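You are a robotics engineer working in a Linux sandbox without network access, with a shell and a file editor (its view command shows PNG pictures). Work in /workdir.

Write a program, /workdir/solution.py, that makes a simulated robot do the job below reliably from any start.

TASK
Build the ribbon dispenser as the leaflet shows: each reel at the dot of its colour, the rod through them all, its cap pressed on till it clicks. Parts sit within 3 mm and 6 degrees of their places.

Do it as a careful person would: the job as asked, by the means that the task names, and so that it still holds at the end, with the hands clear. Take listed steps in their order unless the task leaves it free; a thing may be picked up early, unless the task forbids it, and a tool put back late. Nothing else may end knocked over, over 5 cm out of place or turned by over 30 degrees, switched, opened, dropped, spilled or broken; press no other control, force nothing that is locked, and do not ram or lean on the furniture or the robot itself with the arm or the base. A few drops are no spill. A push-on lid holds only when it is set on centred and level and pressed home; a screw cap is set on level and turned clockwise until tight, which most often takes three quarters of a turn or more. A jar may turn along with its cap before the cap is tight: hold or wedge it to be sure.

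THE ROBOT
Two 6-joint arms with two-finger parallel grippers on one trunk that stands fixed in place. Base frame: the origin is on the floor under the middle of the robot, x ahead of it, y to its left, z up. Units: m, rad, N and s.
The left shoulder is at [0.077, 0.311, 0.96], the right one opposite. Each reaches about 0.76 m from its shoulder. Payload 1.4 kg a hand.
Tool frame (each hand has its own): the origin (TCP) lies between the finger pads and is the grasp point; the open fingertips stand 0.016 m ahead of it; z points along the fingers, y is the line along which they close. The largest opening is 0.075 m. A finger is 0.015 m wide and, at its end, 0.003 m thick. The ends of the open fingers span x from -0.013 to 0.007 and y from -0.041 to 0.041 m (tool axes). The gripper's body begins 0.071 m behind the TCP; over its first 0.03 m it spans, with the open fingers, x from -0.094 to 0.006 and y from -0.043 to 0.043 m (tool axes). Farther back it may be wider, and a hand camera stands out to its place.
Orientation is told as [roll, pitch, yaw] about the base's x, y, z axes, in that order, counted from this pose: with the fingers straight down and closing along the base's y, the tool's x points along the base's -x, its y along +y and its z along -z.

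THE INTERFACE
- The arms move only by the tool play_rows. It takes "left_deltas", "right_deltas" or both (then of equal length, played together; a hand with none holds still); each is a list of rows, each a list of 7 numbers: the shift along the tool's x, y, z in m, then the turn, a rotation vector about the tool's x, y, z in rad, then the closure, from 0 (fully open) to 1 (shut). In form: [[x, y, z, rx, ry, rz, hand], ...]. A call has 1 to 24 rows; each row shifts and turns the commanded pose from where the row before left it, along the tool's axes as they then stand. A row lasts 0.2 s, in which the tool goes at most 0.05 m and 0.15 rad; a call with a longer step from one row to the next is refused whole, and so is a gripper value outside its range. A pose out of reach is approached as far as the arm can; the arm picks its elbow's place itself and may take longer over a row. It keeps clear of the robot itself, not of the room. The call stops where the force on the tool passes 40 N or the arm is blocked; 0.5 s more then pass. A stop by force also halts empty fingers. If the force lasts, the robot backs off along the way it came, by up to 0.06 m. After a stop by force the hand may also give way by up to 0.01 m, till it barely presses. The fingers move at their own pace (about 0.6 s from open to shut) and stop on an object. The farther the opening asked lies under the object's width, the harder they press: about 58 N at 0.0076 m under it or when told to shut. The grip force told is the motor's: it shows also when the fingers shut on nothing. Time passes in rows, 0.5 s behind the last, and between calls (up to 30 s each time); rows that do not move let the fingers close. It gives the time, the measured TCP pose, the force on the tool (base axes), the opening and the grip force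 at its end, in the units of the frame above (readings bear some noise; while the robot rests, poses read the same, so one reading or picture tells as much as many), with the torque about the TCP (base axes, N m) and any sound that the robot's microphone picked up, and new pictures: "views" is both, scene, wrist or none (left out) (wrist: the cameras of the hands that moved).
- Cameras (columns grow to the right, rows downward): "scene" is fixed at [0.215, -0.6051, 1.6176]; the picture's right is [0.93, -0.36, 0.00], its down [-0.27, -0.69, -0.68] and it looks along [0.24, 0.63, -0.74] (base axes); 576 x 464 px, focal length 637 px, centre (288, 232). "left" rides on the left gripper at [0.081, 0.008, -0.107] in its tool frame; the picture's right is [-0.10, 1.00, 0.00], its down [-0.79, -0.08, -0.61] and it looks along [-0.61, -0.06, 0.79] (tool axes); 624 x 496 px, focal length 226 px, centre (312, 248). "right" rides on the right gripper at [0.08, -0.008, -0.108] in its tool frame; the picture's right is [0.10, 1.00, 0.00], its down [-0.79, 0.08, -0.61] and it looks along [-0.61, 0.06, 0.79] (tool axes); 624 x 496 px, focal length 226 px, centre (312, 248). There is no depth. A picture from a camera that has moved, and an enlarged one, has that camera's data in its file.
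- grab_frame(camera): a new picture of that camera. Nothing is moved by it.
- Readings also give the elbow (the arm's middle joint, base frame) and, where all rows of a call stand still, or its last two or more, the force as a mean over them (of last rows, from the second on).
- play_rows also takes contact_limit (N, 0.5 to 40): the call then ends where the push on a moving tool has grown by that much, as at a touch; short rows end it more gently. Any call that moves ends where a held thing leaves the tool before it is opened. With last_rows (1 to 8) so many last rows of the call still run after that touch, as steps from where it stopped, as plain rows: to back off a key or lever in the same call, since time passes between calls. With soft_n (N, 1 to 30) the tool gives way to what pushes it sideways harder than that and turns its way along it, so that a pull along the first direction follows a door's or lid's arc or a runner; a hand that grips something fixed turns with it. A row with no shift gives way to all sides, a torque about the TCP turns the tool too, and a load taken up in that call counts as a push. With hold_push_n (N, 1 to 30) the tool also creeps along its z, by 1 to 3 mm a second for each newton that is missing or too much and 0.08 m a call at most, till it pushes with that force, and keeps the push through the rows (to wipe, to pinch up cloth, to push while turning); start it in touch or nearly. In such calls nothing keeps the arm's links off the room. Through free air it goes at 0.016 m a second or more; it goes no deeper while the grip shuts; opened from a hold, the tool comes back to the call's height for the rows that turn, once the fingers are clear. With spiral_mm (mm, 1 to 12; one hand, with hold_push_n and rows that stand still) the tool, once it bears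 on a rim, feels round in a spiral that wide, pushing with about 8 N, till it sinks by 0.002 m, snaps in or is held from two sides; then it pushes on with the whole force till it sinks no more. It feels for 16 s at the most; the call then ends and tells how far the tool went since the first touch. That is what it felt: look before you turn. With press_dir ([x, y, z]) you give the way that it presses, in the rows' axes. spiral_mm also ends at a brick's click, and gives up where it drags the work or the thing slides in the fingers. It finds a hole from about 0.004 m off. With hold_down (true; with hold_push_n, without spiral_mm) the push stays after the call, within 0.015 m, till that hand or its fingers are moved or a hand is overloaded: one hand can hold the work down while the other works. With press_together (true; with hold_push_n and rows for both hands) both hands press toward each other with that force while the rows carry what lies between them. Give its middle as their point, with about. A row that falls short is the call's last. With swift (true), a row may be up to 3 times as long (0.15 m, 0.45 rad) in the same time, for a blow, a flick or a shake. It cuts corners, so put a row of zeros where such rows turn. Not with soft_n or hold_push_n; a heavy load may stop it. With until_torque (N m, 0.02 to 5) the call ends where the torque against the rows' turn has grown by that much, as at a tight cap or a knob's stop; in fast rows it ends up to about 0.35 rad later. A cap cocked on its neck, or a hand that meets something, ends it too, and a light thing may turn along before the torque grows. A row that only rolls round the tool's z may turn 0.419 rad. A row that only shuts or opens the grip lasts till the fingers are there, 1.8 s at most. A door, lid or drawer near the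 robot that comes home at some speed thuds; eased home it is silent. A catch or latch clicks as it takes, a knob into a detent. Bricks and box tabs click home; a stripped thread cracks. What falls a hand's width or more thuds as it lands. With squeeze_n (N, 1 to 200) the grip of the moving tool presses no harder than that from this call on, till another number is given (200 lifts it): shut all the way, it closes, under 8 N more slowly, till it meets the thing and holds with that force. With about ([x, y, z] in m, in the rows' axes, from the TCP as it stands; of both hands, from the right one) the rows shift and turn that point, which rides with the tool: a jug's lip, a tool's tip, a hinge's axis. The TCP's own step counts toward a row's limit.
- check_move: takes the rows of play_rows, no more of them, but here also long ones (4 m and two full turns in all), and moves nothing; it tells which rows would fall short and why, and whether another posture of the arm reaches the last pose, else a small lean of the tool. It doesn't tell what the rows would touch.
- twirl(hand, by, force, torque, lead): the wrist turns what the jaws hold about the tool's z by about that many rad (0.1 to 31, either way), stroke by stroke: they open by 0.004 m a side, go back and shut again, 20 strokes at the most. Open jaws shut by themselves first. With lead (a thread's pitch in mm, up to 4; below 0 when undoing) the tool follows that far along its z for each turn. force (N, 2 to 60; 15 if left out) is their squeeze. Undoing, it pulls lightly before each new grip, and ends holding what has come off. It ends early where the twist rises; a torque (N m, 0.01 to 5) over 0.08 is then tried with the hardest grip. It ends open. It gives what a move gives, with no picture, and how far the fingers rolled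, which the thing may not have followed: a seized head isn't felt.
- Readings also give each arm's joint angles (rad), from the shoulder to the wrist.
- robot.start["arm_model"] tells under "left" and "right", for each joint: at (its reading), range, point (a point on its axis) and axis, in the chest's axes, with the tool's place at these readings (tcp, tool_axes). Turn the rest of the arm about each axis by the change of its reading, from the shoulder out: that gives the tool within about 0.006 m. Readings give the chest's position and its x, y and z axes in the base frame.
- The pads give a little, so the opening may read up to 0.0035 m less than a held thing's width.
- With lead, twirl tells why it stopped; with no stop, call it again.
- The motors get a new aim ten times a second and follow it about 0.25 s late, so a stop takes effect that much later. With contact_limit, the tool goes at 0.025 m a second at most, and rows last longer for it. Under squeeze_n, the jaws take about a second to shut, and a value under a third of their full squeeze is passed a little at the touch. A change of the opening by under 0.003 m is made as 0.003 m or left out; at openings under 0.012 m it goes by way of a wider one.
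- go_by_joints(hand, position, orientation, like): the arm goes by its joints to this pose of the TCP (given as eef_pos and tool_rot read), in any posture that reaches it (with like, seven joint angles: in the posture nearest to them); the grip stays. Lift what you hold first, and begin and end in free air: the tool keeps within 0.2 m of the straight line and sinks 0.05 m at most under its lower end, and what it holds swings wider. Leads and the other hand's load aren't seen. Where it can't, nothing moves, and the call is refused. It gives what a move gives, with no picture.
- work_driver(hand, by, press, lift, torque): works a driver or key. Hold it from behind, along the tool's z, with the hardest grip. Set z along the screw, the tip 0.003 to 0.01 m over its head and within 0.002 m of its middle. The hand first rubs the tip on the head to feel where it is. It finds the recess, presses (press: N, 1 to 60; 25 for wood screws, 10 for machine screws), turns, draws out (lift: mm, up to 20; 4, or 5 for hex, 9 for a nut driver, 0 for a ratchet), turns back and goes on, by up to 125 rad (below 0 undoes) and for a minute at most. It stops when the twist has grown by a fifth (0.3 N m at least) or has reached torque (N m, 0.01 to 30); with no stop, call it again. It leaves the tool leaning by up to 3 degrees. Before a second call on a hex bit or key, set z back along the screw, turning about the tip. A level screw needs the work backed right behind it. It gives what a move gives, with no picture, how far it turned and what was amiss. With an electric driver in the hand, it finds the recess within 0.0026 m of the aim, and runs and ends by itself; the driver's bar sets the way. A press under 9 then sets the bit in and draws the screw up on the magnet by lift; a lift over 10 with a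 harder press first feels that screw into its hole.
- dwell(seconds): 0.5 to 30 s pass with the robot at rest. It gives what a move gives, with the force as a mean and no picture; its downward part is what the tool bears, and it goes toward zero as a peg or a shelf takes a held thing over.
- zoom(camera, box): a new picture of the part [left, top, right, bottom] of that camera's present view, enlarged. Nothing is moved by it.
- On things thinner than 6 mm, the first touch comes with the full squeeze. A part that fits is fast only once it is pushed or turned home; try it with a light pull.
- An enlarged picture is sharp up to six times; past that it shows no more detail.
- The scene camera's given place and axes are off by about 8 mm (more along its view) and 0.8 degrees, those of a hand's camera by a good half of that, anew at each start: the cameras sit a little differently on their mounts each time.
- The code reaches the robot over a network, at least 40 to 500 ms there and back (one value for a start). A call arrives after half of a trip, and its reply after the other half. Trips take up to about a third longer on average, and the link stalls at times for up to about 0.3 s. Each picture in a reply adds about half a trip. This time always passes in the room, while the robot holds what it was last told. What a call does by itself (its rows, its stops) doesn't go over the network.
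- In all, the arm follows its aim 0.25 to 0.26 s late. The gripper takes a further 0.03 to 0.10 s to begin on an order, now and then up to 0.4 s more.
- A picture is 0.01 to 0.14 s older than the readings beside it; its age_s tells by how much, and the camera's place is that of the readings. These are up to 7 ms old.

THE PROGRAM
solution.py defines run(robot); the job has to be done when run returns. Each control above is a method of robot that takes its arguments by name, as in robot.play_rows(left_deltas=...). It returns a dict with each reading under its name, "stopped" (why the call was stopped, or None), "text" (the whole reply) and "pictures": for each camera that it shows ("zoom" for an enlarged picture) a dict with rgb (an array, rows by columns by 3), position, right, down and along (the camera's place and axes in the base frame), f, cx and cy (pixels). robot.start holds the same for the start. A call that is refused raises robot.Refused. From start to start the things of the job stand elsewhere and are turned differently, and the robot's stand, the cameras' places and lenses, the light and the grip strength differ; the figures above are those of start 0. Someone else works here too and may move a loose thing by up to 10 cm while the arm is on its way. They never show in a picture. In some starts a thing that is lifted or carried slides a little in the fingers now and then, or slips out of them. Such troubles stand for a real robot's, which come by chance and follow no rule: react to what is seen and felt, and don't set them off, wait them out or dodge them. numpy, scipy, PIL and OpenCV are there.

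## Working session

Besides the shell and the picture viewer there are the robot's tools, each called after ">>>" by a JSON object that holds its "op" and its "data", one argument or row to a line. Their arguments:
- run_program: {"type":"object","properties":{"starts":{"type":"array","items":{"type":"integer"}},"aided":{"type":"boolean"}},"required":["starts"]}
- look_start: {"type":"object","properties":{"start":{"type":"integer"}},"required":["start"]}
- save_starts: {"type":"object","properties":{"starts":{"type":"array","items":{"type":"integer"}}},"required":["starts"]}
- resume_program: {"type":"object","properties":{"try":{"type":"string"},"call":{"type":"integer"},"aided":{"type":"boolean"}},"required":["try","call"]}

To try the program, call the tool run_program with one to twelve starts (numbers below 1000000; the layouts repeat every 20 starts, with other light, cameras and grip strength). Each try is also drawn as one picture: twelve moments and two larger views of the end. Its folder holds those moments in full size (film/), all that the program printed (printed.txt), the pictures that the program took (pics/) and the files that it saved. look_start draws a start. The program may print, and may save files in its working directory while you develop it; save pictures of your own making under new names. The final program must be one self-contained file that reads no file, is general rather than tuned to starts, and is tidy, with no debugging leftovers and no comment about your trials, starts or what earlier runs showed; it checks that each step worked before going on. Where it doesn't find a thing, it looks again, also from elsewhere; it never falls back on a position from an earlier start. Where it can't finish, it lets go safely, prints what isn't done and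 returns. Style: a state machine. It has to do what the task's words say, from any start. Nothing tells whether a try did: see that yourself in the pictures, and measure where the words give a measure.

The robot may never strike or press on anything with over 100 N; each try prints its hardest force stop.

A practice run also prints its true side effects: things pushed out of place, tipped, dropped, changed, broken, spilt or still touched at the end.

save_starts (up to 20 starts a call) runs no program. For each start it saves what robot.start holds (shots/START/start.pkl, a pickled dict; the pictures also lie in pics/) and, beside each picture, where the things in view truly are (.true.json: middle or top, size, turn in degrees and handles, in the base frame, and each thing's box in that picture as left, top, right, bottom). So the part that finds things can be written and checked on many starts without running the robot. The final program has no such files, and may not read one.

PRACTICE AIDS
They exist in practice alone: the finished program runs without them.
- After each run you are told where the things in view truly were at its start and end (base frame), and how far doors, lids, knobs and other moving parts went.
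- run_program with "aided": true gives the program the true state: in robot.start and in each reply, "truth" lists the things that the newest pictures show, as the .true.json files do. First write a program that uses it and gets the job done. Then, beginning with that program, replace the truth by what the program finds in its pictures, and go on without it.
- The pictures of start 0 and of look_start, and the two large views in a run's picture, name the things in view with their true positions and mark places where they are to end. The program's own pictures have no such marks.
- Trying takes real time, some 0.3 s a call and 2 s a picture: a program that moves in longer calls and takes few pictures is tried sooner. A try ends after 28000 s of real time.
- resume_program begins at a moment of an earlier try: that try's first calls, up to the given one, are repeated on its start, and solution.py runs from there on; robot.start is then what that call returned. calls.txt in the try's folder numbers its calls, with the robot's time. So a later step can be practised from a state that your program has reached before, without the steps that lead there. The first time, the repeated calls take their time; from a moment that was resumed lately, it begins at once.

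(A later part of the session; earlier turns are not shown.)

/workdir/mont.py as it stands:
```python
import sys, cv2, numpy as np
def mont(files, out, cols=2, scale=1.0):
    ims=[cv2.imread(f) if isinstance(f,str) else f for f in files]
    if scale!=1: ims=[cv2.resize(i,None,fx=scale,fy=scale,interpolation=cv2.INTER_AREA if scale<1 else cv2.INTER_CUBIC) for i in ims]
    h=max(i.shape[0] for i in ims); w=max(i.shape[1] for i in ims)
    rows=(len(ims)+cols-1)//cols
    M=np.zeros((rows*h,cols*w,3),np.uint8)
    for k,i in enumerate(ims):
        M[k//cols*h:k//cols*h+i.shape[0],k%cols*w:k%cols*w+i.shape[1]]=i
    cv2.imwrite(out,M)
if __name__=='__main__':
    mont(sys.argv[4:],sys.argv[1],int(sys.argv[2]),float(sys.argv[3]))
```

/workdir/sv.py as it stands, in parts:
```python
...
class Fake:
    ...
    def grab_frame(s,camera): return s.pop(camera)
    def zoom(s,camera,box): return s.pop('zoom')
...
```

View /workdir/v/b.png

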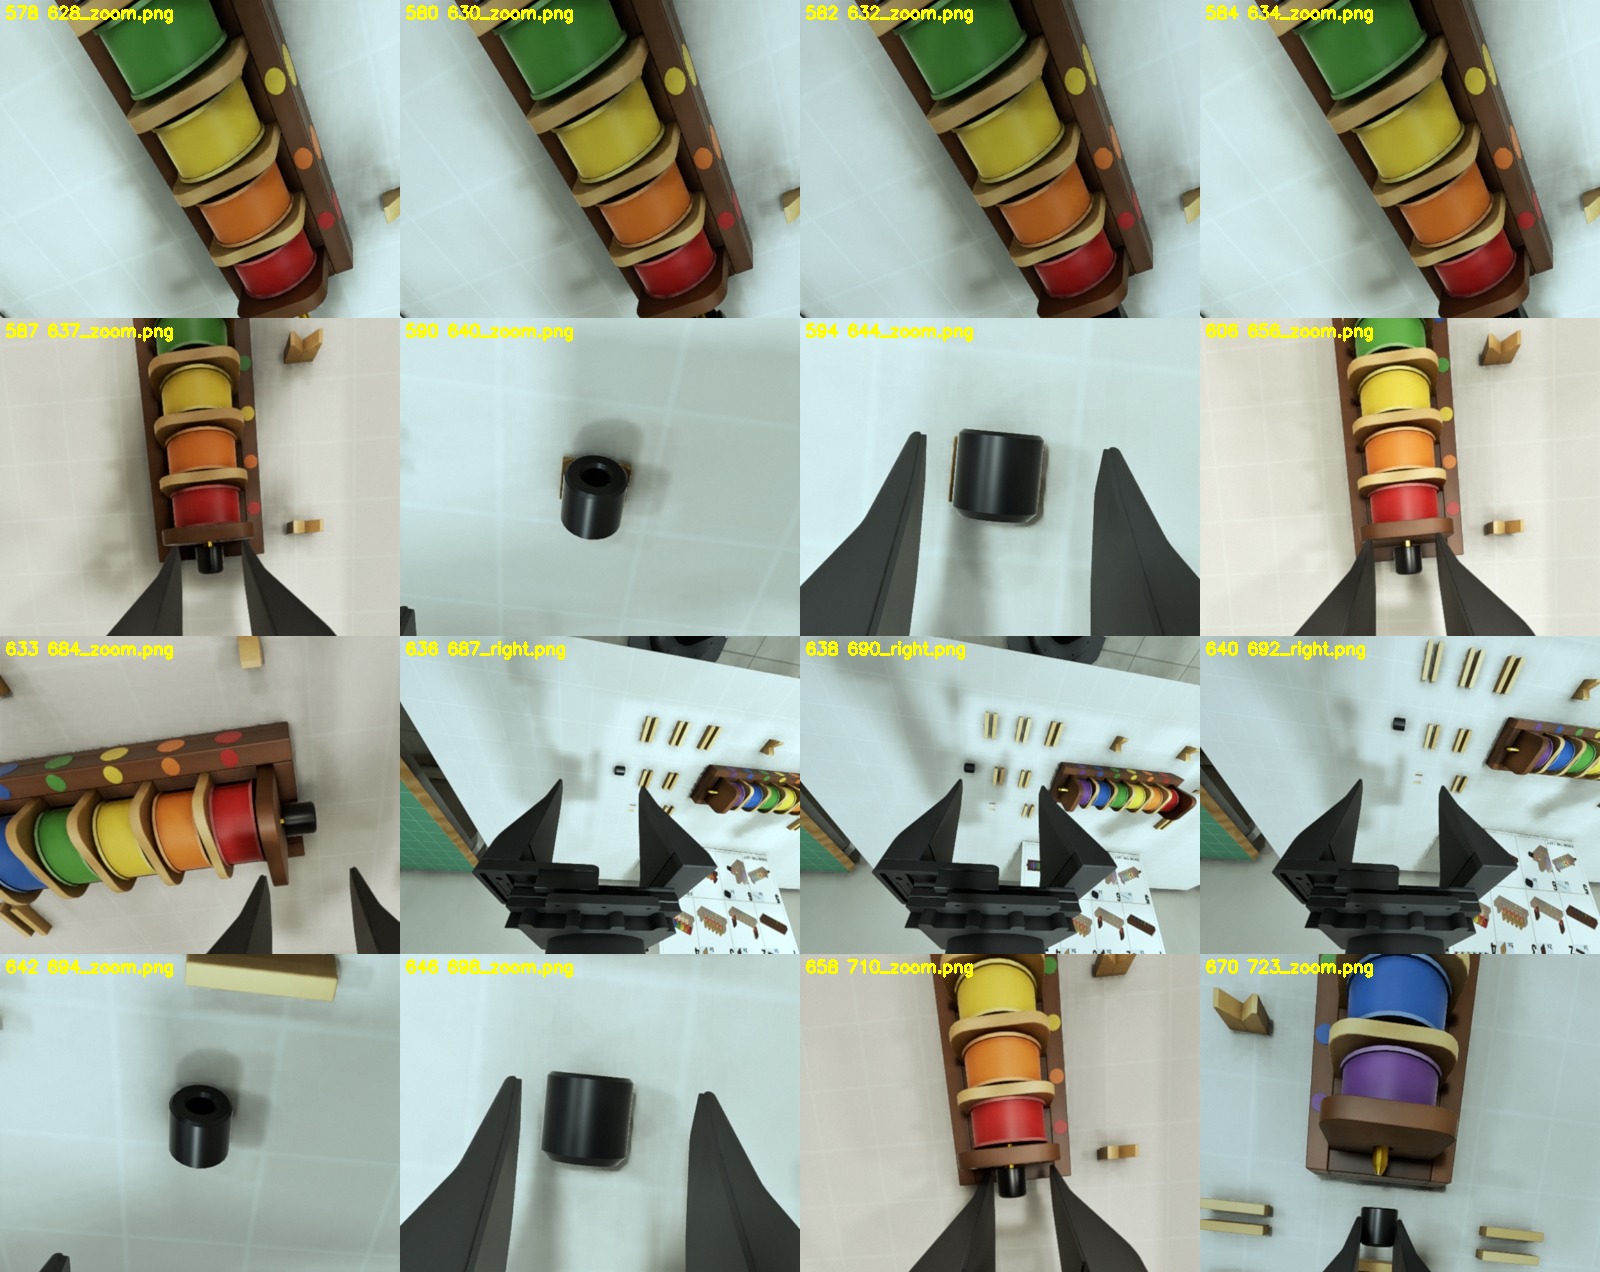

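View /workdir/v/a.png

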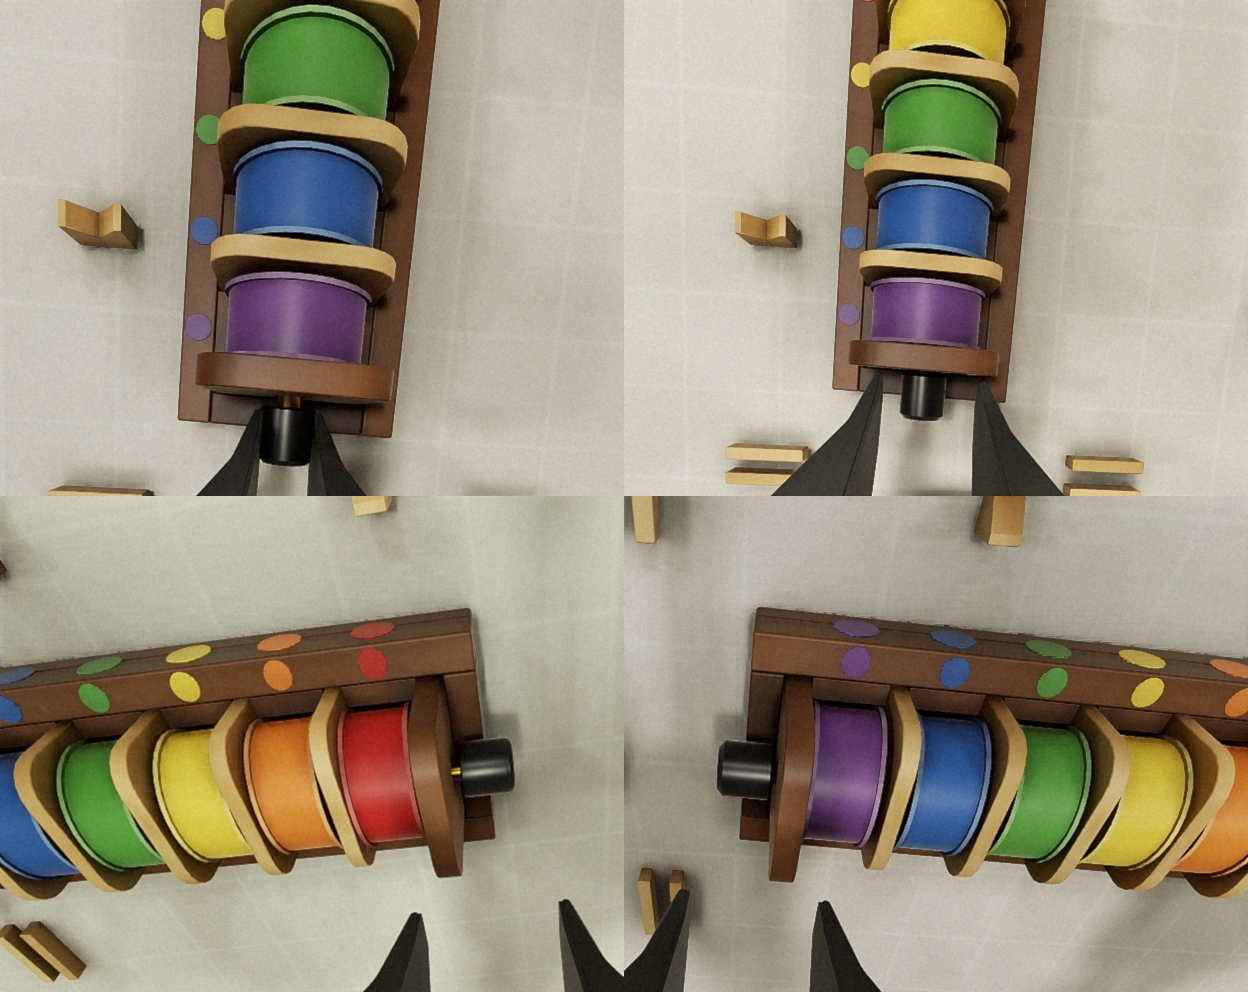

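```bash
cd /workdir && cat > solution.py <<'E'
def run(robot):
    print(robot.start["text"])
    robot.zoom(camera="left", box=[212, 120, 412, 279])
    robot.grab_frame(camera="right")
    robot.grab_frame(camera="scene")
E
```

```text
(no output)
```

>>> {"op": "resume_program", "data": {
  "try": "069_start112",
  "call": 612
}}

```text
start 112: the program ran to its end; ended at 854 s after 3 calls; force stops 0; side effects: ribbon dispenser end0 is still touched; ribbon dispenser cap is still touched; picture: runs/070_start112/film.png
truly, at the start (base frame, m): dispenser cradle middle [0.476, 0.028, 0.755], turned 132.0 degrees; end board middle [0.49, 0.24, 0.773], turned -90.0 degrees; end board middle [0.49, -0.14, 0.773], turned -90.0 degrees; divider middle [0.305, -0.14, 0.767], turned -90.0 degrees; divider middle [0.305, -0.195, 0.767], turned -90.0 degrees; divider middle [0.305, -0.25, 0.767], turned -90.0 degrees; divider middle [0.4, -0.17, 0.767], turned -90.0 degrees; divider middle [0.4, -0.225, 0.767], turned -90.0 degrees; red satin reel middle [0.4, 0.302, 0.765], turned -180.0 degrees; orange satin reel middle [0.305, 0.24, 0.765], turned -180.0 degrees; yellow satin reel middle [0.4, 0.364, 0.765], turned -180.0 degrees; green satin reel middle [0.305, 0.364, 0.765], turned -180.0 degrees; blue satin reel middle [0.4, 0.24, 0.765], turned -180.0 degrees; purple satin reel middle [0.305, 0.302, 0.765], turned -180.0 degrees; reel rod middle [0.305, 0.055, 0.756], turned -90.0 degrees; rod cap middle [0.49, -0.23, 0.749], turned 90.0 degrees
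truly, at the end (base frame, m): dispenser cradle middle [0.389, 0.02, 0.755], turned -88.0 degrees; end board middle [0.386, 0.122, 0.787], turned -88.0 degrees; end board middle [0.392, -0.084, 0.787], turned -88.0 degrees; divider middle [0.391, -0.048, 0.781], turned -88.0 degrees; divider middle [0.39, -0.014, 0.781], turned -88.0 degrees; divider middle [0.389, 0.021, 0.781], turned -88.0 degrees; divider middle [0.388, 0.055, 0.781], turned -88.0 degrees; divider middle [0.387, 0.089, 0.781], turned -88.0 degrees; red satin reel middle [0.386, 0.105, 0.783], turned 92.0 degrees; orange satin reel middle [0.387, 0.073, 0.783], turned 2.0 degrees; yellow satin reel middle [0.388, 0.038, 0.782], turned -178.0 degrees; green satin reel middle [0.39, 0.002, 0.782], turned 2.0 degrees; blue satin reel middle [0.391, -0.03, 0.782], turned -178.0 degrees; purple satin reel middle [0.392, -0.067, 0.783], turned 2.0 degrees; reel rod middle [0.389, 0.024, 0.782], turned -179.0 degrees; rod cap middle [0.49, -0.23, 0.766], turned 6.0 degrees
t: 853.2
left_eef_pos: [0.3876, 0.1342, 0.8168]
left_tool_rot: [0.117, 0.649, 1.656]
left_wrist_force: [-2.3, 7.9, 19.2]
left_wrist_torque: [-0.15, 0.17, -0.17]
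left_grip_width: 0.0362
left_finger_force: 2.8
left_joint angles: [0.087, 0.586, 0.0, 2.046, 0.525, 0.913, 1.7]
left_elbow: [0.2251, 0.2849, 1.18]
right_eef_pos: [0.4928, -0.2416, 0.7855]
right_tool_rot: [-0.007, 0.597, -1.618]
right_wrist_force: [2.0, 0.0, -1.3]
right_wrist_torque: [0.0, -0.03, 0.01]
right_grip_width: 0.0176
right_finger_force: 50.2
right_joint angles: [-0.166, 0.939, 0.0, 1.48, 0.81, 0.979, 1.424]
right_elbow: [0.2901, -0.3378, 1.1159]
left joints allow a turn about the tool's z of: [4.014, -0.175]
chest position: [-0.0003, 0.0, 0.9601]
chest axes: [[1.0, 0.0, 0.0003], [0.0, 1.0, -0.0001], [-0.0003, 0.0001, 1.0]]
```

```bash
cd /workdir && cp solution_068.py solution.py && d=$(ls -d runs/07*_start112 | tail -1) && ls $d/pics | tail -8 && python3 mont.py v/a.png 2 1 $(ls -t $d/pics/*zoom.png | head -1) $(ls -t $d/pics/*scene.png | head -1)
```

```text
665_zoom.json
665_zoom.png
666_right.json
666_right.png
667_scene.json
667_scene.png
```

View /workdir/v/a.png

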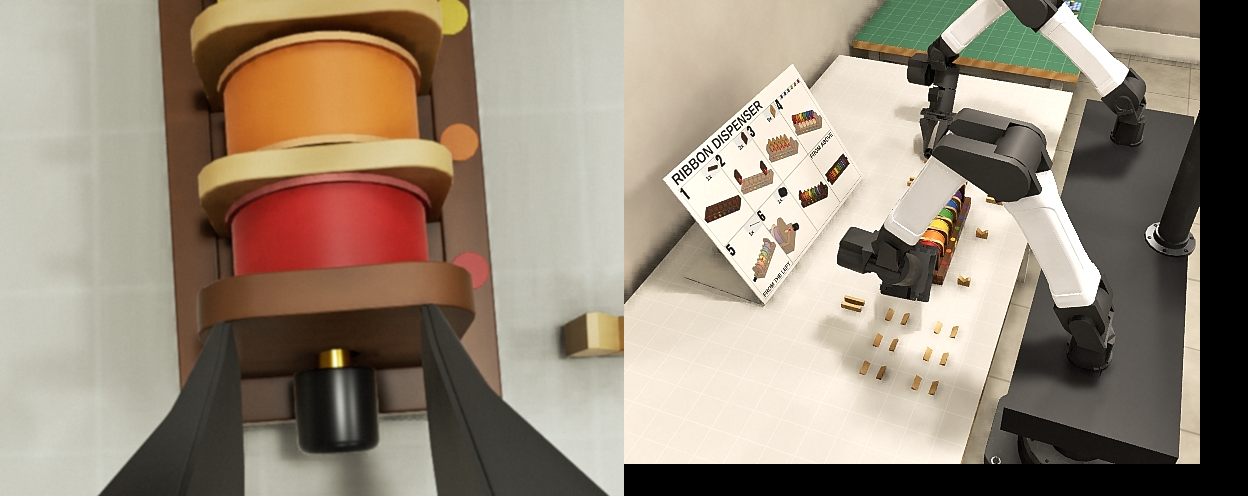

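```bash
cd /workdir && cmp solution.py solution_068.py && echo same && wc -l solution.py && ls && cat src/k_cap.py
```

```text
same
2255 solution.py
build.sh
cal028.pkl
cal1.py
cal10.py
cal11.py
cal2.py
cal3.py
cal4.py
cal5.py
cal6.py
cal7.py
cal8.py
cal9.py
dev.py
devlog.py
e1.py
e10.py
e11.py
e12.py
e13.py
e14.py
e15.py
e2.py
e20.py
e21.py
e22.py
e23.py
e24.py
e25.py
e26.py
e27.py
e3.py
e4.py
e5.py
e6.py
e7.py
e8.py
e9.py
ed.py
final.py
kin.py
lib0.py
m067.py
m069.py
mont.py
nt.sh
p1.py
p2.py
p3.py
p4.py
pics
plot.py
res.py
rp.py
runs
shots
solution.py
solution_060.py
solution_067.py
solution_068.py
src
src_ctx6
src_ctx8
src_ctx9
st1.py
start0
sv.py
t0.py
t1.py
t10.py
t11.py
t12.py
t13.py
t14.py
t15.py
t16.py
t17.py
t18.py
t19.py
t2.py
t20.py
t21.py
t22.py
t23.py
t24.py
t25.py
t26.py
t27.py
t28.py
t29.py
t3.py
t30.py
t31.py
t32.py
t33.py
t34.py
t35.py
t36.py
t37.py
t38.py
t39.py
t4.py
t40.py
t41.py
t42.py
t43.py
t5.py
t6.py
t7.py
t8.py
t9.py
t9b.py
tol.py
v
x.py


# ---------------------------------------------------------------- the cap

CAP_SEAT = pose((0, -BOARD_FACE - END_GAP - CAP_LENGTH / 2, AXIS_HEIGHT))
CAP_IN_HAND = (0.0005, 0.003, 0.002, 0.02, 0.001, 0.01)
# Where the cap is aimed at each attempt: across the cradle and upward.
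CAP_AIMS = ((0, 2.5), (0, 0.5), (0, 4.5), (-2, 2), (2, 2), (0, -2), (0, 2.5), (0, 0.5))
TIP_DEPTH = 0.0115  # of the rod in the cap, once that has clicked
HARDEST_PRESS = 34.0
FINGER_THICKNESS = 0.0048  # where it touches the rim of the head or the cap
CENTRED = 0.0008


class Push:
    """Lets a soft arm push along a line through its load without bending away from it."""

    def __init__(self, load, point, direction):
        self.hand, self.direction = load.hand, direction
        self.point = pose(place(load.held, point))
        self.target = self.hand.tool @ self.point
        self.bias = np.zeros(6)

    @property
    def advance(self):
        return self.direction @ difference(self.hand.tool @ self.point, self.target)[:3]

    def rows(self, force):
        """Rows after which each joint's command leads by just the torque that the force needs."""
        hand = self.hand
        tool, rates = hand.tool_at(hand.joints)
        rates[:3] += np.cross(rates[3:].T, tool[:3, :3] @ self.point[:3, 3]).T
        error = difference(shifted(self.target, self.advance * self.direction), tool @ self.point)
        note("    ", hand.side, mm(self.advance), mm(error), hand.force, hand.opening)
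        self.bias += np.linalg.solve(rates, error * np.repeat((0.1, 0.4), 3))
        lead = np.linalg.solve(rates, error) + self.bias + force * self.direction @ rates[:3] / JOINT_STIFFNESS
        start, end = hand.command, hand.chain.forward(hand.joints + lead)[0]
        return hand.rows([between(start, end, share) for share in (0.25, 0.5, 0.75, 1.0)])


def press_home(bench, rod, cap):
    """Presses the cap and the rod's head toward each other, ever harder, and tells whether it clicked."""
    along = bench.cradle.frame[:3, 1]
    pushes = Push(rod, -ROD_TIP, -along), Push(cap, np.zeros(3), along)
    sounds = []

    def press(force):
        note("force", force)
        reply = rod.hand.robot.play_rows(**{push.hand.side + "_deltas": push.rows(force) for push in pushes})
        sounds.append(str(reply.get("heard")))
        return any([push.hand.follow(reply) for push in pushes])

    def clicked():
        return any("snap" in sound or "click" in sound for sound in sounds)

    for force in np.arange(4.0, HARDEST_PRESS + 1, 3.0):
        if press(force):
            return clicked()
        if clicked() or max(push.advance for push in pushes) > 0.012 + 0.0004 * force:
            break
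    for eased in np.linspace(force, 0, int(force / 7) + 2)[1:]:
        press(eased)
    return clicked()


def hold_head(bench):
    """Grips the head of the threaded rod."""
    hand, rod = bench.left, bench.rod
    load = Load(bench, hand, rod, 2 * HEAD_RADIUS)
    rod.frame = bench.cradle.frame @ ROD_SEAT
    grip = end_grip(hand, ROD_HALF_LENGTH - HEAD_LENGTH, 0.006)
    grip = least_roll(hand, grip, [rod.frame, shifted(rod.frame, 0.04 * Z)]) @ grip
    rise = load.approach(grip, 2 * HEAD_RADIUS + 0.016)
    offset = bench.examine(hand, rod)
    rod.frame = bench.cradle.frame @ shifted(ROD_SEAT, offset[:3] * (1, 1, 0) - 0.001 * Z)
    load.grasp(grip, rise)
    if abs(offset[1]) > 0.003:
        hand.move(shifted(hand.tool, -offset[1] * rod.frame[:3, 1]), 0.005, free=False)
    return load


def find_opening(bench):
    """Looks at an end of the loose cap, and turns its frame round unless the bore is where it was believed."""
    cap = bench.cap
    axis = cap.frame[:3, 1]
    if stands(cap.frame):
        views = [(end, wrapped(heading(cap.frame) - end * np.pi / 2), 0.35, 0.4) for end in (1, -1)]
        views.sort(key=lambda view: -view[0] * axis[1])
    else:
        views = [(np.sign(axis[2]), 0.0, 0.0, 0.2)]
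    for hand, lean, (end, yaw, pitch, slant) in itertools.product(bench.hands[::-1], (0.0, 0.2, 0.4), views):
        vantage = hand.vantage(cap.frame[:3, 3], 0.24, yaw, pitch, -lean * np.sin(yaw), slant)
        if vantage is not None:
            hand.open_wide()
            bench.other(hand).give_way(vantage)
            hand.travel(vantage)
            view = bench.confirm(hand, cap)
            light = view.image.mean(2)
            rings = ([(x, end * CAP_LENGTH / 2, z) for x, z in round_outline(radius)] for radius in (0.0015, 0.0065))
            middle, rim = (np.median(view.read(light, view.project(place(cap.frame, ring)))) for ring in rings)
            note("bore", end, middle, rim)
            if (middle < 0.7 * rim) != (end > 0):
                cap.frame = cap.frame @ HALF_TURN
            return
    raise cap.awkward()


def fit_cap(bench):
    """Slides the cap onto the rod's tip and presses it home against the other hand."""
    hand, cap, cradle = bench.right, bench.cap, bench.cradle
    load = Load(bench, hand, cap, 2 * CAP_RADIUS)
    grip = end_grip(hand, CAP_LENGTH / 2, 0.004)
    roll = least_roll(hand, grip, [cradle.frame @ CAP_SEAT @ pose(-out * Y) for out in (0, 0.04)])

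    def poised(out, across=0.0, up=0.0):
        return load.tool_for(cradle.frame @ CAP_SEAT @ pose((across, -out, up)) @ roll)

    def tip_depth():
        load.check()
        load.measure([load.sight_cradle()], CAP_IN_HAND)
        note("cap at", mm(place(inverse(cradle.frame @ CAP_SEAT), load.frame[:3, 3])), hand.force)
        note("rod at", mm(place(inverse(rod_seat), rod.frame[:3, 3])))
        return (TIP_DEPTH + place(inverse(cradle.frame @ CAP_SEAT), load.frame[:3, 3])[1]
                - place(inverse(rod_seat), rod.frame[:3, 3])[1])

    find_opening(bench)
    pick_by_end(load, grip, 2 * CAP_RADIUS + 0.016)
    rod = hold_head(bench)
    rod_seat = cradle.frame @ ROD_SEAT  # as the left hand sees it
    load.carry(cradle.frame @ CAP_SEAT @ pose(-0.032 * Y) @ roll)
    for aim in np.array(CAP_AIMS) / 1000:
        tip_depth()
        hand.move(poised(0.017, *aim), 0.008)
        hand.settle(poised(0.017, *aim), (0.001, 0.002, 0.001), load.held[:3, 3])
        for out in (0.007, -0.001):
            hand.move(poised(out, *aim), 0.005, free=False)
        if tip_depth() > 0.0025 and press_home(bench, rod, load):
            break
        hand.move(poised(0.02), 0.006, free=False)
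    else:
        raise Setback("the cap does not click")
    rod.release(0.016)
    load.release(0.016)
    bench.examine(hand, cap)


def end_offset(bench, hand, part):
    """How far the hand's end of the capped rod lies toward the red end: it is where dark gives way to light."""
    view, seat = bench.seat_view(hand, part), bench.seat_of(part)
    points, _, normals, _ = visible_edges(part.shape, seat, view, [])
    along = hand.outward * points @ seat[:3, 1]
    last, shifts = along > along.max(initial=-1.0) - 0.0005, np.arange(-0.008, 0.008, 0.0001)
    pixels, step = view.project(points[last] + shifts[:, None, None] * seat[:3, 1]), normals[last] * view.scale
    light = view.image.mean(2)
    contrast = (view.read(light, pixels + step) - view.read(light, pixels - step)).sum(1)
    if contrast.max() <= 0.15 * last.sum():
        raise Setback(f"the end of the {part.name} is not to be seen")
    note("end", part.name, mm(shifts[contrast.argmax()]), contrast.max() / last.sum())
    return shifts[contrast.argmax()]


def rod_excess(bench):
    """How far the capped rod lies from the middle toward the red end. Each hand is left facing its end."""
    offsets = []
    for hand, part in zip(bench.hands, (bench.rod, bench.cap)):
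        bench.face_seat(hand, part)
        offsets.append(end_offset(bench, hand, part))
    note("ends", mm(offsets))
    return np.mean(offsets)


def nudge_rod(bench, excess):
    """Pushes the rod back by its excess: one hand opens its fingers against an end while the other watches."""
    ends = [(bench.left, bench.rod, ROD_HALF_LENGTH), (bench.right, bench.cap, CAP_LENGTH / 2)]
    (hand, part, length), (observer, far_part, _) = ends if excess > 0 else ends[::-1]
    narrow = 0.012

    def beside():
        point = place(part.seat, (0, excess + hand.outward * (length + FINGER_THICKNESS + narrow / 2 + 0.006), -0.003))
        for pitch in PITCHES:
            if has_room(hand, bench.cradle.frame @ fingertips_at(point, 0.0, pitch), 0.05, narrow, []):
                return bench.cradle.frame @ fingertips_at(point, 0.0, pitch)
        raise Setback(f"the {hand.side} hand cannot reach the rod's end")

    hand.set_opening(narrow)
    hand.travel(shifted(beside(), 0.04 * Z))
    bench.seat_view(hand, part)
    hand.move(beside(), 0.008)
    hand.settle(beside(), 0.002, tries=3)
    start = end_offset(bench, observer, far_part)
    for opening in np.arange(narrow + 0.003, 0.055, 0.003):
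        hand.set_opening(opening)
        if hand.outward * (excess + end_offset(bench, observer, far_part) - start) < CENTRED:
            break
    hand.set_opening(narrow)
    hand.move(shifted(hand.tool, 0.05 * Z), 0.02)
```

```bash
cd /workdir; ls src; wc -l src/*
```

```text
a_geom.py
b_shape.py
c_parts.py
d_vision.py
e_hand.py
f_bench.py
g_cradle.py
h_carry.py
i_plates.py
j_rod.py
k_cap.py
y_job.py
z_run.py
    85 src/a_geom.py
   116 src/b_shape.py
   128 src/c_parts.py
   326 src/d_vision.py
   329 src/e_hand.py
   308 src/f_bench.py
   106 src/g_cradle.py
   277 src/h_carry.py
   102 src/i_plates.py
   120 src/j_rod.py
   196 src/k_cap.py
   199 src/y_job.py
     4 src/z_run.py
  2296 total
```

```bash
cd /workdir && cat src/h_carry.py
```

```text
# ---------------------------------------------------------------- taking and carrying

IN_HAND = (0.004, 0.0003, 0.004, 0.005, 0.08, 0.005)  # the spread of a flat thing's pose between the fingers
HALF_TURN = upright(0, 0, 0, np.pi)
PITCHES = sorted(np.arange(-0.2, 0.9, 0.05), key=lambda pitch: abs(pitch - 0.11))


def fingertips_at(point, *angles):
    """The tool's pose with its fingertips at the point."""
    return pose(point, tool_axes(*angles)) @ pose((0, 0, -0.016))


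def clears_table(tool, opening):
    """Whether the gripper stays above the table, with a margin that grows from the fingertips back."""
    points = gripper_points(opening)
    return np.all(place(tool, points)[:, 2] > TABLE + 0.07 * (0.016 - points[:, 2]))


def has_room(hand, tool, rise, opening, bodies):
    """Whether the arm reaches this pose and the way up from it, and the gripper touches nothing there."""
    return (clears_table(tool, opening) and hand.leeway(tool) > 0.03 and hand.leeway(shifted(tool, rise * Z)) > 0.03
            and gap(place(tool, gripper_points(opening)), bodies) > 0.003)


def rolled(angle):
    """A turn about a part's axis that tips the hand on it away from the robot."""
    return pose(axes=rotation(-Y * angle))


def plan_face_grip(bench, thing, height, opening, rolls=(0.0,)):
    """A hand, its pose in the thing's frame and the thing's roll, to carry it to its seat by its faces."""
    others, goal = bench.loose_bodies(thing), bench.seat_of(thing)
    for pitch, hand, turn in itertools.product(PITCHES, bench.nearest_hands(thing), (np.eye(4), HALF_TURN)):
        grip = fingertips_at(Z * height, 0.0, pitch)
        if stands(thing.frame) and has_room(hand, thing.frame @ turn @ grip, 0.035, opening, bench.bodies(thing)):
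            for roll in map(rolled, rolls):
                if has_room(hand, goal @ roll @ grip, 0.06, 0.01, others):
                    thing.frame = thing.frame @ turn
                    return hand, grip, roll
    raise thing.awkward()


class Load:
    """A thing in a hand. Held is its pose in the tool frame."""

    def __init__(self, bench, hand, thing, width):
        self.bench, self.hand, self.thing, self.width = bench, hand, thing, width
        self.held = None
        self.pickup = None  # the tool's pose when it took hold

    @property
    def frame(self):
        return self.hand.tool @ self.held

    def tool_for(self, frame):
        return frame @ inverse(self.held)

    def approach(self, grip, opening):
        """Brings the open fingers just above the thing, and tells how far they are from the grip."""
        hand, thing = self.hand, self.thing
        rise = Z * (place(thing.frame, thing.shape.bounds)[:, 2].max() + 0.028 - (thing.frame @ grip)[2, 3])
        self.bench.other(hand).give_way(thing.frame @ grip)
        hand.set_opening(opening)
        hand.travel(shifted(thing.frame @ grip, rise))
        return rise

    def grasp(self, grip, rise):
        """Lowers the fingers round the thing and grips it. Close to the table they first feel for its height."""
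        hand, thing, opening = self.hand, self.thing, self.hand.opening
        hand.move(shifted(thing.frame @ grip, rise), 0.01)
        hand.settle(shifted(thing.frame @ grip, rise), 0.002, tries=3)
        resting = thing.levelled(thing.frame)
        if thing.status is not Status.FITTED and not clears_table(shifted(resting @ grip, -0.006 * Z), opening):
            error = hand.feel_table(thing.frame @ grip)
            note("felt", mm(error), "seen", mm(thing.frame[2, 3] - resting[2, 3]))
            if error > 0.011:
                raise thing.lost("is not between the fingers")
            thing.frame = shifted(thing.frame, Z * (resting[2, 3] + error - thing.frame[2, 3]))
        for tries_left in (2, 1, 0):
            hand.move(thing.frame @ grip, 0.008)
            hand.settle(thing.frame @ grip, (0.002, 0.002, 0.0015), tries=3)
            self.pickup = hand.tool
            if hand.grip(self.width, thing.squeeze):
                break
            on_holder = hand.opening > self.width
            note("bad grip", hand.opening)
            hand.set_opening(opening)
            if not (on_holder and tries_left):
                raise thing.lost("is not between the fingers")
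            thing.frame = shifted(thing.frame, 0.002 * Z)
        offset = difference(inverse(self.pickup) @ thing.frame, inverse(grip))
        note("taken", mm(offset), mm(difference(hand.tool, self.pickup)), hand.opening)
        self.held = shifted(inverse(grip), offset[:3] * (1, 0, 1))
        self.bench.loads.append(self)

    def take(self, grip, opening):
        """Looks at a loose thing from just above it, grips it and lifts it off its holder."""
        rise = self.approach(grip, opening)
        self.bench.confirm(self.hand, self.thing)
        self.grasp(grip, rise)
        self.thing.status = Status.HELD
        self.hand.move(shifted(self.hand.tool, 0.015 * Z), 0.005)
        self.check()

    def carry(self, frame):
        """Takes the load to this pose, above everything on the table."""
        self.hand.travel(self.tool_for(frame), place(inverse(self.hand.tool), self.corners))
        self.check()

    def check(self):
        if not self.hand.holds(self.width):
            self.bench.loads.remove(self)
            self.thing.frame = self.frame
            raise self.thing.lost("has slipped out of the fingers")

    @property
    def corners(self):
        return place(self.frame, np.vstack(self.thing.shape.corners))

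    def sight_cradle(self):
        """Measures where the cradle is as this hand's camera sees it."""
        view, self.bench.cradle.frame = self.bench.close_view(self.hand, self.corners, [(self.thing.shape, self.frame)])
        return view

    def side_view(self):
        """A view of the load from the other hand, brought in line with the cradle."""
        bench = self.bench
        view, cradle = bench.close_view(bench.other(self.hand), self.corners, [(self.thing.shape, self.frame)])
        view.register(cradle, bench.cradle.frame)
        return view

    def measure(self, views, spread, pivots=(0.0,)):
        """Finds how the load sits in the fingers, in which it may have pivoted, and tells whether it was seen."""
        bench, shape = self.bench, self.thing.shape
        guesses = (self.hand.tool @ pose(axes=rotation(Y * pivot)) @ self.held for pivot in pivots)
        sighting = max((locate(shape, guess, spread, views, bench.bodies(), 0.01) for guess in guesses),
                       key=lambda sighting: sighting.score)
        note("measure", round(sighting.score, 2), sighting.count, mm(difference(sighting.frame, self.frame)))
        if sighting.score < 0.7: keep("measure")
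        for view in views: show("load", view, [(bench.cradle.shape, bench.cradle.frame), (shape, sighting.frame)], bench.bodies(bench.cradle))
        if sighting.score > SURE:
            self.held = inverse(self.hand.tool) @ sighting.frame
        return sighting.score > SURE

    def release(self, spare, status=Status.FITTED):
        """Lets go of the load and draws the fingers out."""
        hand = self.hand
        self.thing.frame, self.thing.status = self.frame, status
        hand.set_opening(min(FULL_OPENING, self.width + spare))
        self.bench.loads.remove(self)
        hand.move(shifted(hand.tool, 0.035 * Z), 0.01)

    def set_down(self, tool):
        """Lowers the load at this pose of the tool until it touches the table, and lets go of it."""
        hand, spot = self.hand, tool @ self.held
        self.bench.other(hand).give_way(tool)
        self.carry(shifted(spot, 0.015 * Z))
        hand.move(shifted(tool, -0.008 * Z), 0.003, free=False)
        note("touch", mm(difference(self.frame, spot)))
        hand.settle(shifted(tool, Z * (self.frame[2, 3] - spot[2, 3] + 0.0005)), 0.0015, self.held[:3, 3])
        note("let go", mm(difference(self.frame, spot)))
        self.release(0.014, Status.MISSING)


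# ---------------------------------------------------------------- putting things right

LEANS = (0.62, -0.62, 0.55, -0.55, 0.69, -0.69, 0.3, -0.3, 0.0)


def free_spots(bench, hand, thing, rest):
    """Poses like this one at places where the table is bare, those in the hand's easiest reach first."""
    homes = np.array([part.home[:2, 3] for part in bench.parts])
    (near, right), (far, left) = homes.min(0) - (0.02, 0.06), homes.max(0) + (0.05, 0.06)
    handy = (0.36, 0.0 if thing is bench.rod else 0.22 * hand.outward)
    points = thing.shape.points[::5] @ rest[:3, :3].T
    awkward = [(part.shape, part.frame) for part in bench.having(Status.AWKWARD) if part is not thing]
    margins = ((bench.holders(), 0.035 if thing is bench.cap else 0.015),  # the cap is gripped below the holders' tops
               (bench.bodies(), 0.03), (awkward, 0.07))
    for x, y in sorted(itertools.product(np.arange(near, far, 0.02), np.arange(right, left, 0.02)),
                       key=lambda spot: np.hypot(*np.subtract(spot, handy)))[:400]:
        middle = (x, y, rest[2, 3])
        if all(gap(points + middle, bodies) > margin for bodies, margin in margins):
            yield pose(middle, rest[:3, :3])


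def put_back(load):
    """Sets a load down near where the parts were laid out, in the way it was picked up."""
    bench, hand = load.bench, load.hand
    held = inverse(load.pickup) @ load.thing.frame
    for spot in free_spots(bench, hand, load.thing, load.thing.levelled(load.thing.frame)):
        if has_room(hand, spot @ inverse(held), 0.04, load.width + 0.014, bench.bodies()):
            return load.set_down(spot @ inverse(held))
    return load.set_down(load.pickup)


def loose_grips(bench, thing):
    """The width by which a thing is moved or set upright, and the tool's poses for that in its frame."""
    low, high = thing.shape.bounds
    if thing is bench.rod:
        return 2 * ROD_RADIUS, [fingertips_at(-0.005 * Z, side * np.pi / 2, pitch)
                                for pitch in PITCHES[:9] for side in (1, -1)]
    if stands(thing.frame):
        point = Z * max(high[2] - 0.018, low[2] + 0.006)
        return high[1] - low[1], [fingertips_at(point, yaw, pitch) for pitch in PITCHES for yaw in (0, np.pi)]
    return high[0] - low[0], edge_grips(thing, 0.0 if is_round(bench, thing) else high[2] - 0.014, np.pi / 2)


def edge_grips(thing, height, yaw):
    """The tool's poses round the edges of a thing that lies on its face, at this height of its own."""
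    level, grips = rotation(-X * np.sign(thing.frame[2, 1]) * np.pi / 2), []
    for lean, turn in itertools.product(LEANS, (0.0, np.pi)):
        axes = level @ tool_axes(yaw - turn, lean)
        depth = (thing.shape.bounds[1][1] - 0.004) / np.cos(lean) - 0.016
        grips.append(pose(height * Z + depth * axes[:, 2], axes))
    return grips


def is_round(bench, thing):
    return thing is bench.cap or thing in bench.reels


def wanted_rests(bench, thing):
    """How a thing may be set down, best first. The last resorts get it only part of the way."""
    usual = thing.lies[thing is bench.rod][0]
    fallen = not stands(thing.frame)
    tilts = (0.0, 0.1, -0.1, 0.2, -0.2, 0.35, -0.35) if fallen and is_round(bench, thing) else (0.0,)
    turns = (0.0,) if thing in (bench.rod, bench.cap) else (0.0, np.pi)
    rests = [nudged(usual @ pose(axes=rotation(X * tilt)), (0, 0, 0, 0, 0, turn + yaw))
             for yaw in (0.0, 0.4, -0.4, 1.4, -1.4) for turn in turns for tilt in tilts]
    flat = thing.lies[1][0] @ (HALF_TURN if thing.frame[2, 1] < 0 else np.eye(4))
    return rests + [nudged(flat, (0, 0, 0, 0, 0, turn)) for turn in (0.0, np.pi) if fallen]


def plan_rearranging(bench, thing, grips, opening):
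    """A hand, its grip, the thing's frame to which that refers, and the tool's pose at the new spot, or None."""
    bodies = bench.bodies(thing)
    others = bench.bodies(thing, bench.cradle) if bench.on_cradle(thing) else bodies
    rolls = np.arange(12) * np.pi / 6 if is_round(bench, thing) and not stands(thing.frame) else (0.0,)
    frames = [thing.frame @ rolled(roll) for roll in rolls]
    picks = {hand: [(grip, frame) for grip in grips for frame in frames
                    if has_room(hand, thing.levelled(frame) @ grip, 0.04, opening, others)] for hand in bench.hands}
    for rest, hand in itertools.product(wanted_rests(bench, thing), bench.nearest_hands(thing)):
        choices = [(grip, frame) for grip, frame in picks[hand] if clears_table(rest @ grip, opening)]
        for spot in itertools.islice(free_spots(bench, hand, thing, rest), 25 if choices else 0):
            for grip, frame in choices:
                if has_room(hand, spot @ grip, 0.04, opening, bodies):
                    return hand, grip, frame, spot @ grip
    return None


def remedies(bench, thing):
    """What to move, by which width and with which grips: the thing, else its neighbours, else it by its ends."""
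    def distance(part):
        return gap(place(thing.frame, thing.shape.points), [(part.shape, part.frame)])

    crowd = [part for part in bench.having(Status.LOOSE) if part is not thing and distance(part) < 0.03]
    for part in (thing, *sorted(crowd, key=distance)):
        yield part, *loose_grips(bench, part)
    if not stands(thing.frame) and not is_round(bench, thing):
        low, high = thing.shape.bounds
        yield thing, high[2] - low[2], edge_grips(thing, (low[2] + high[2]) / 2, 0.0)


def rearrange(bench, thing):
    """Works toward getting a thing that has fallen over, or lies askew or out of reach, to where it can be taken."""
    for part, width, grips in remedies(bench, thing):
        opening = min(FULL_OPENING, width + 0.02)
        plan = plan_rearranging(bench, part, grips, opening)
        if plan is not None:
            hand, grip, part.frame, goal = plan
            note("rearrange", part.name, width, hand.side, mm(part.frame[:3, 3]), "to", mm(goal[:3, 3]), (part.frame @ grip)[:3, 2], goal[:3, 2])
            load = Load(bench, hand, part, width)
            load.take(grip, opening)
            return load.set_down(goal)
    raise thing.lost("cannot be picked up where it lies")
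```

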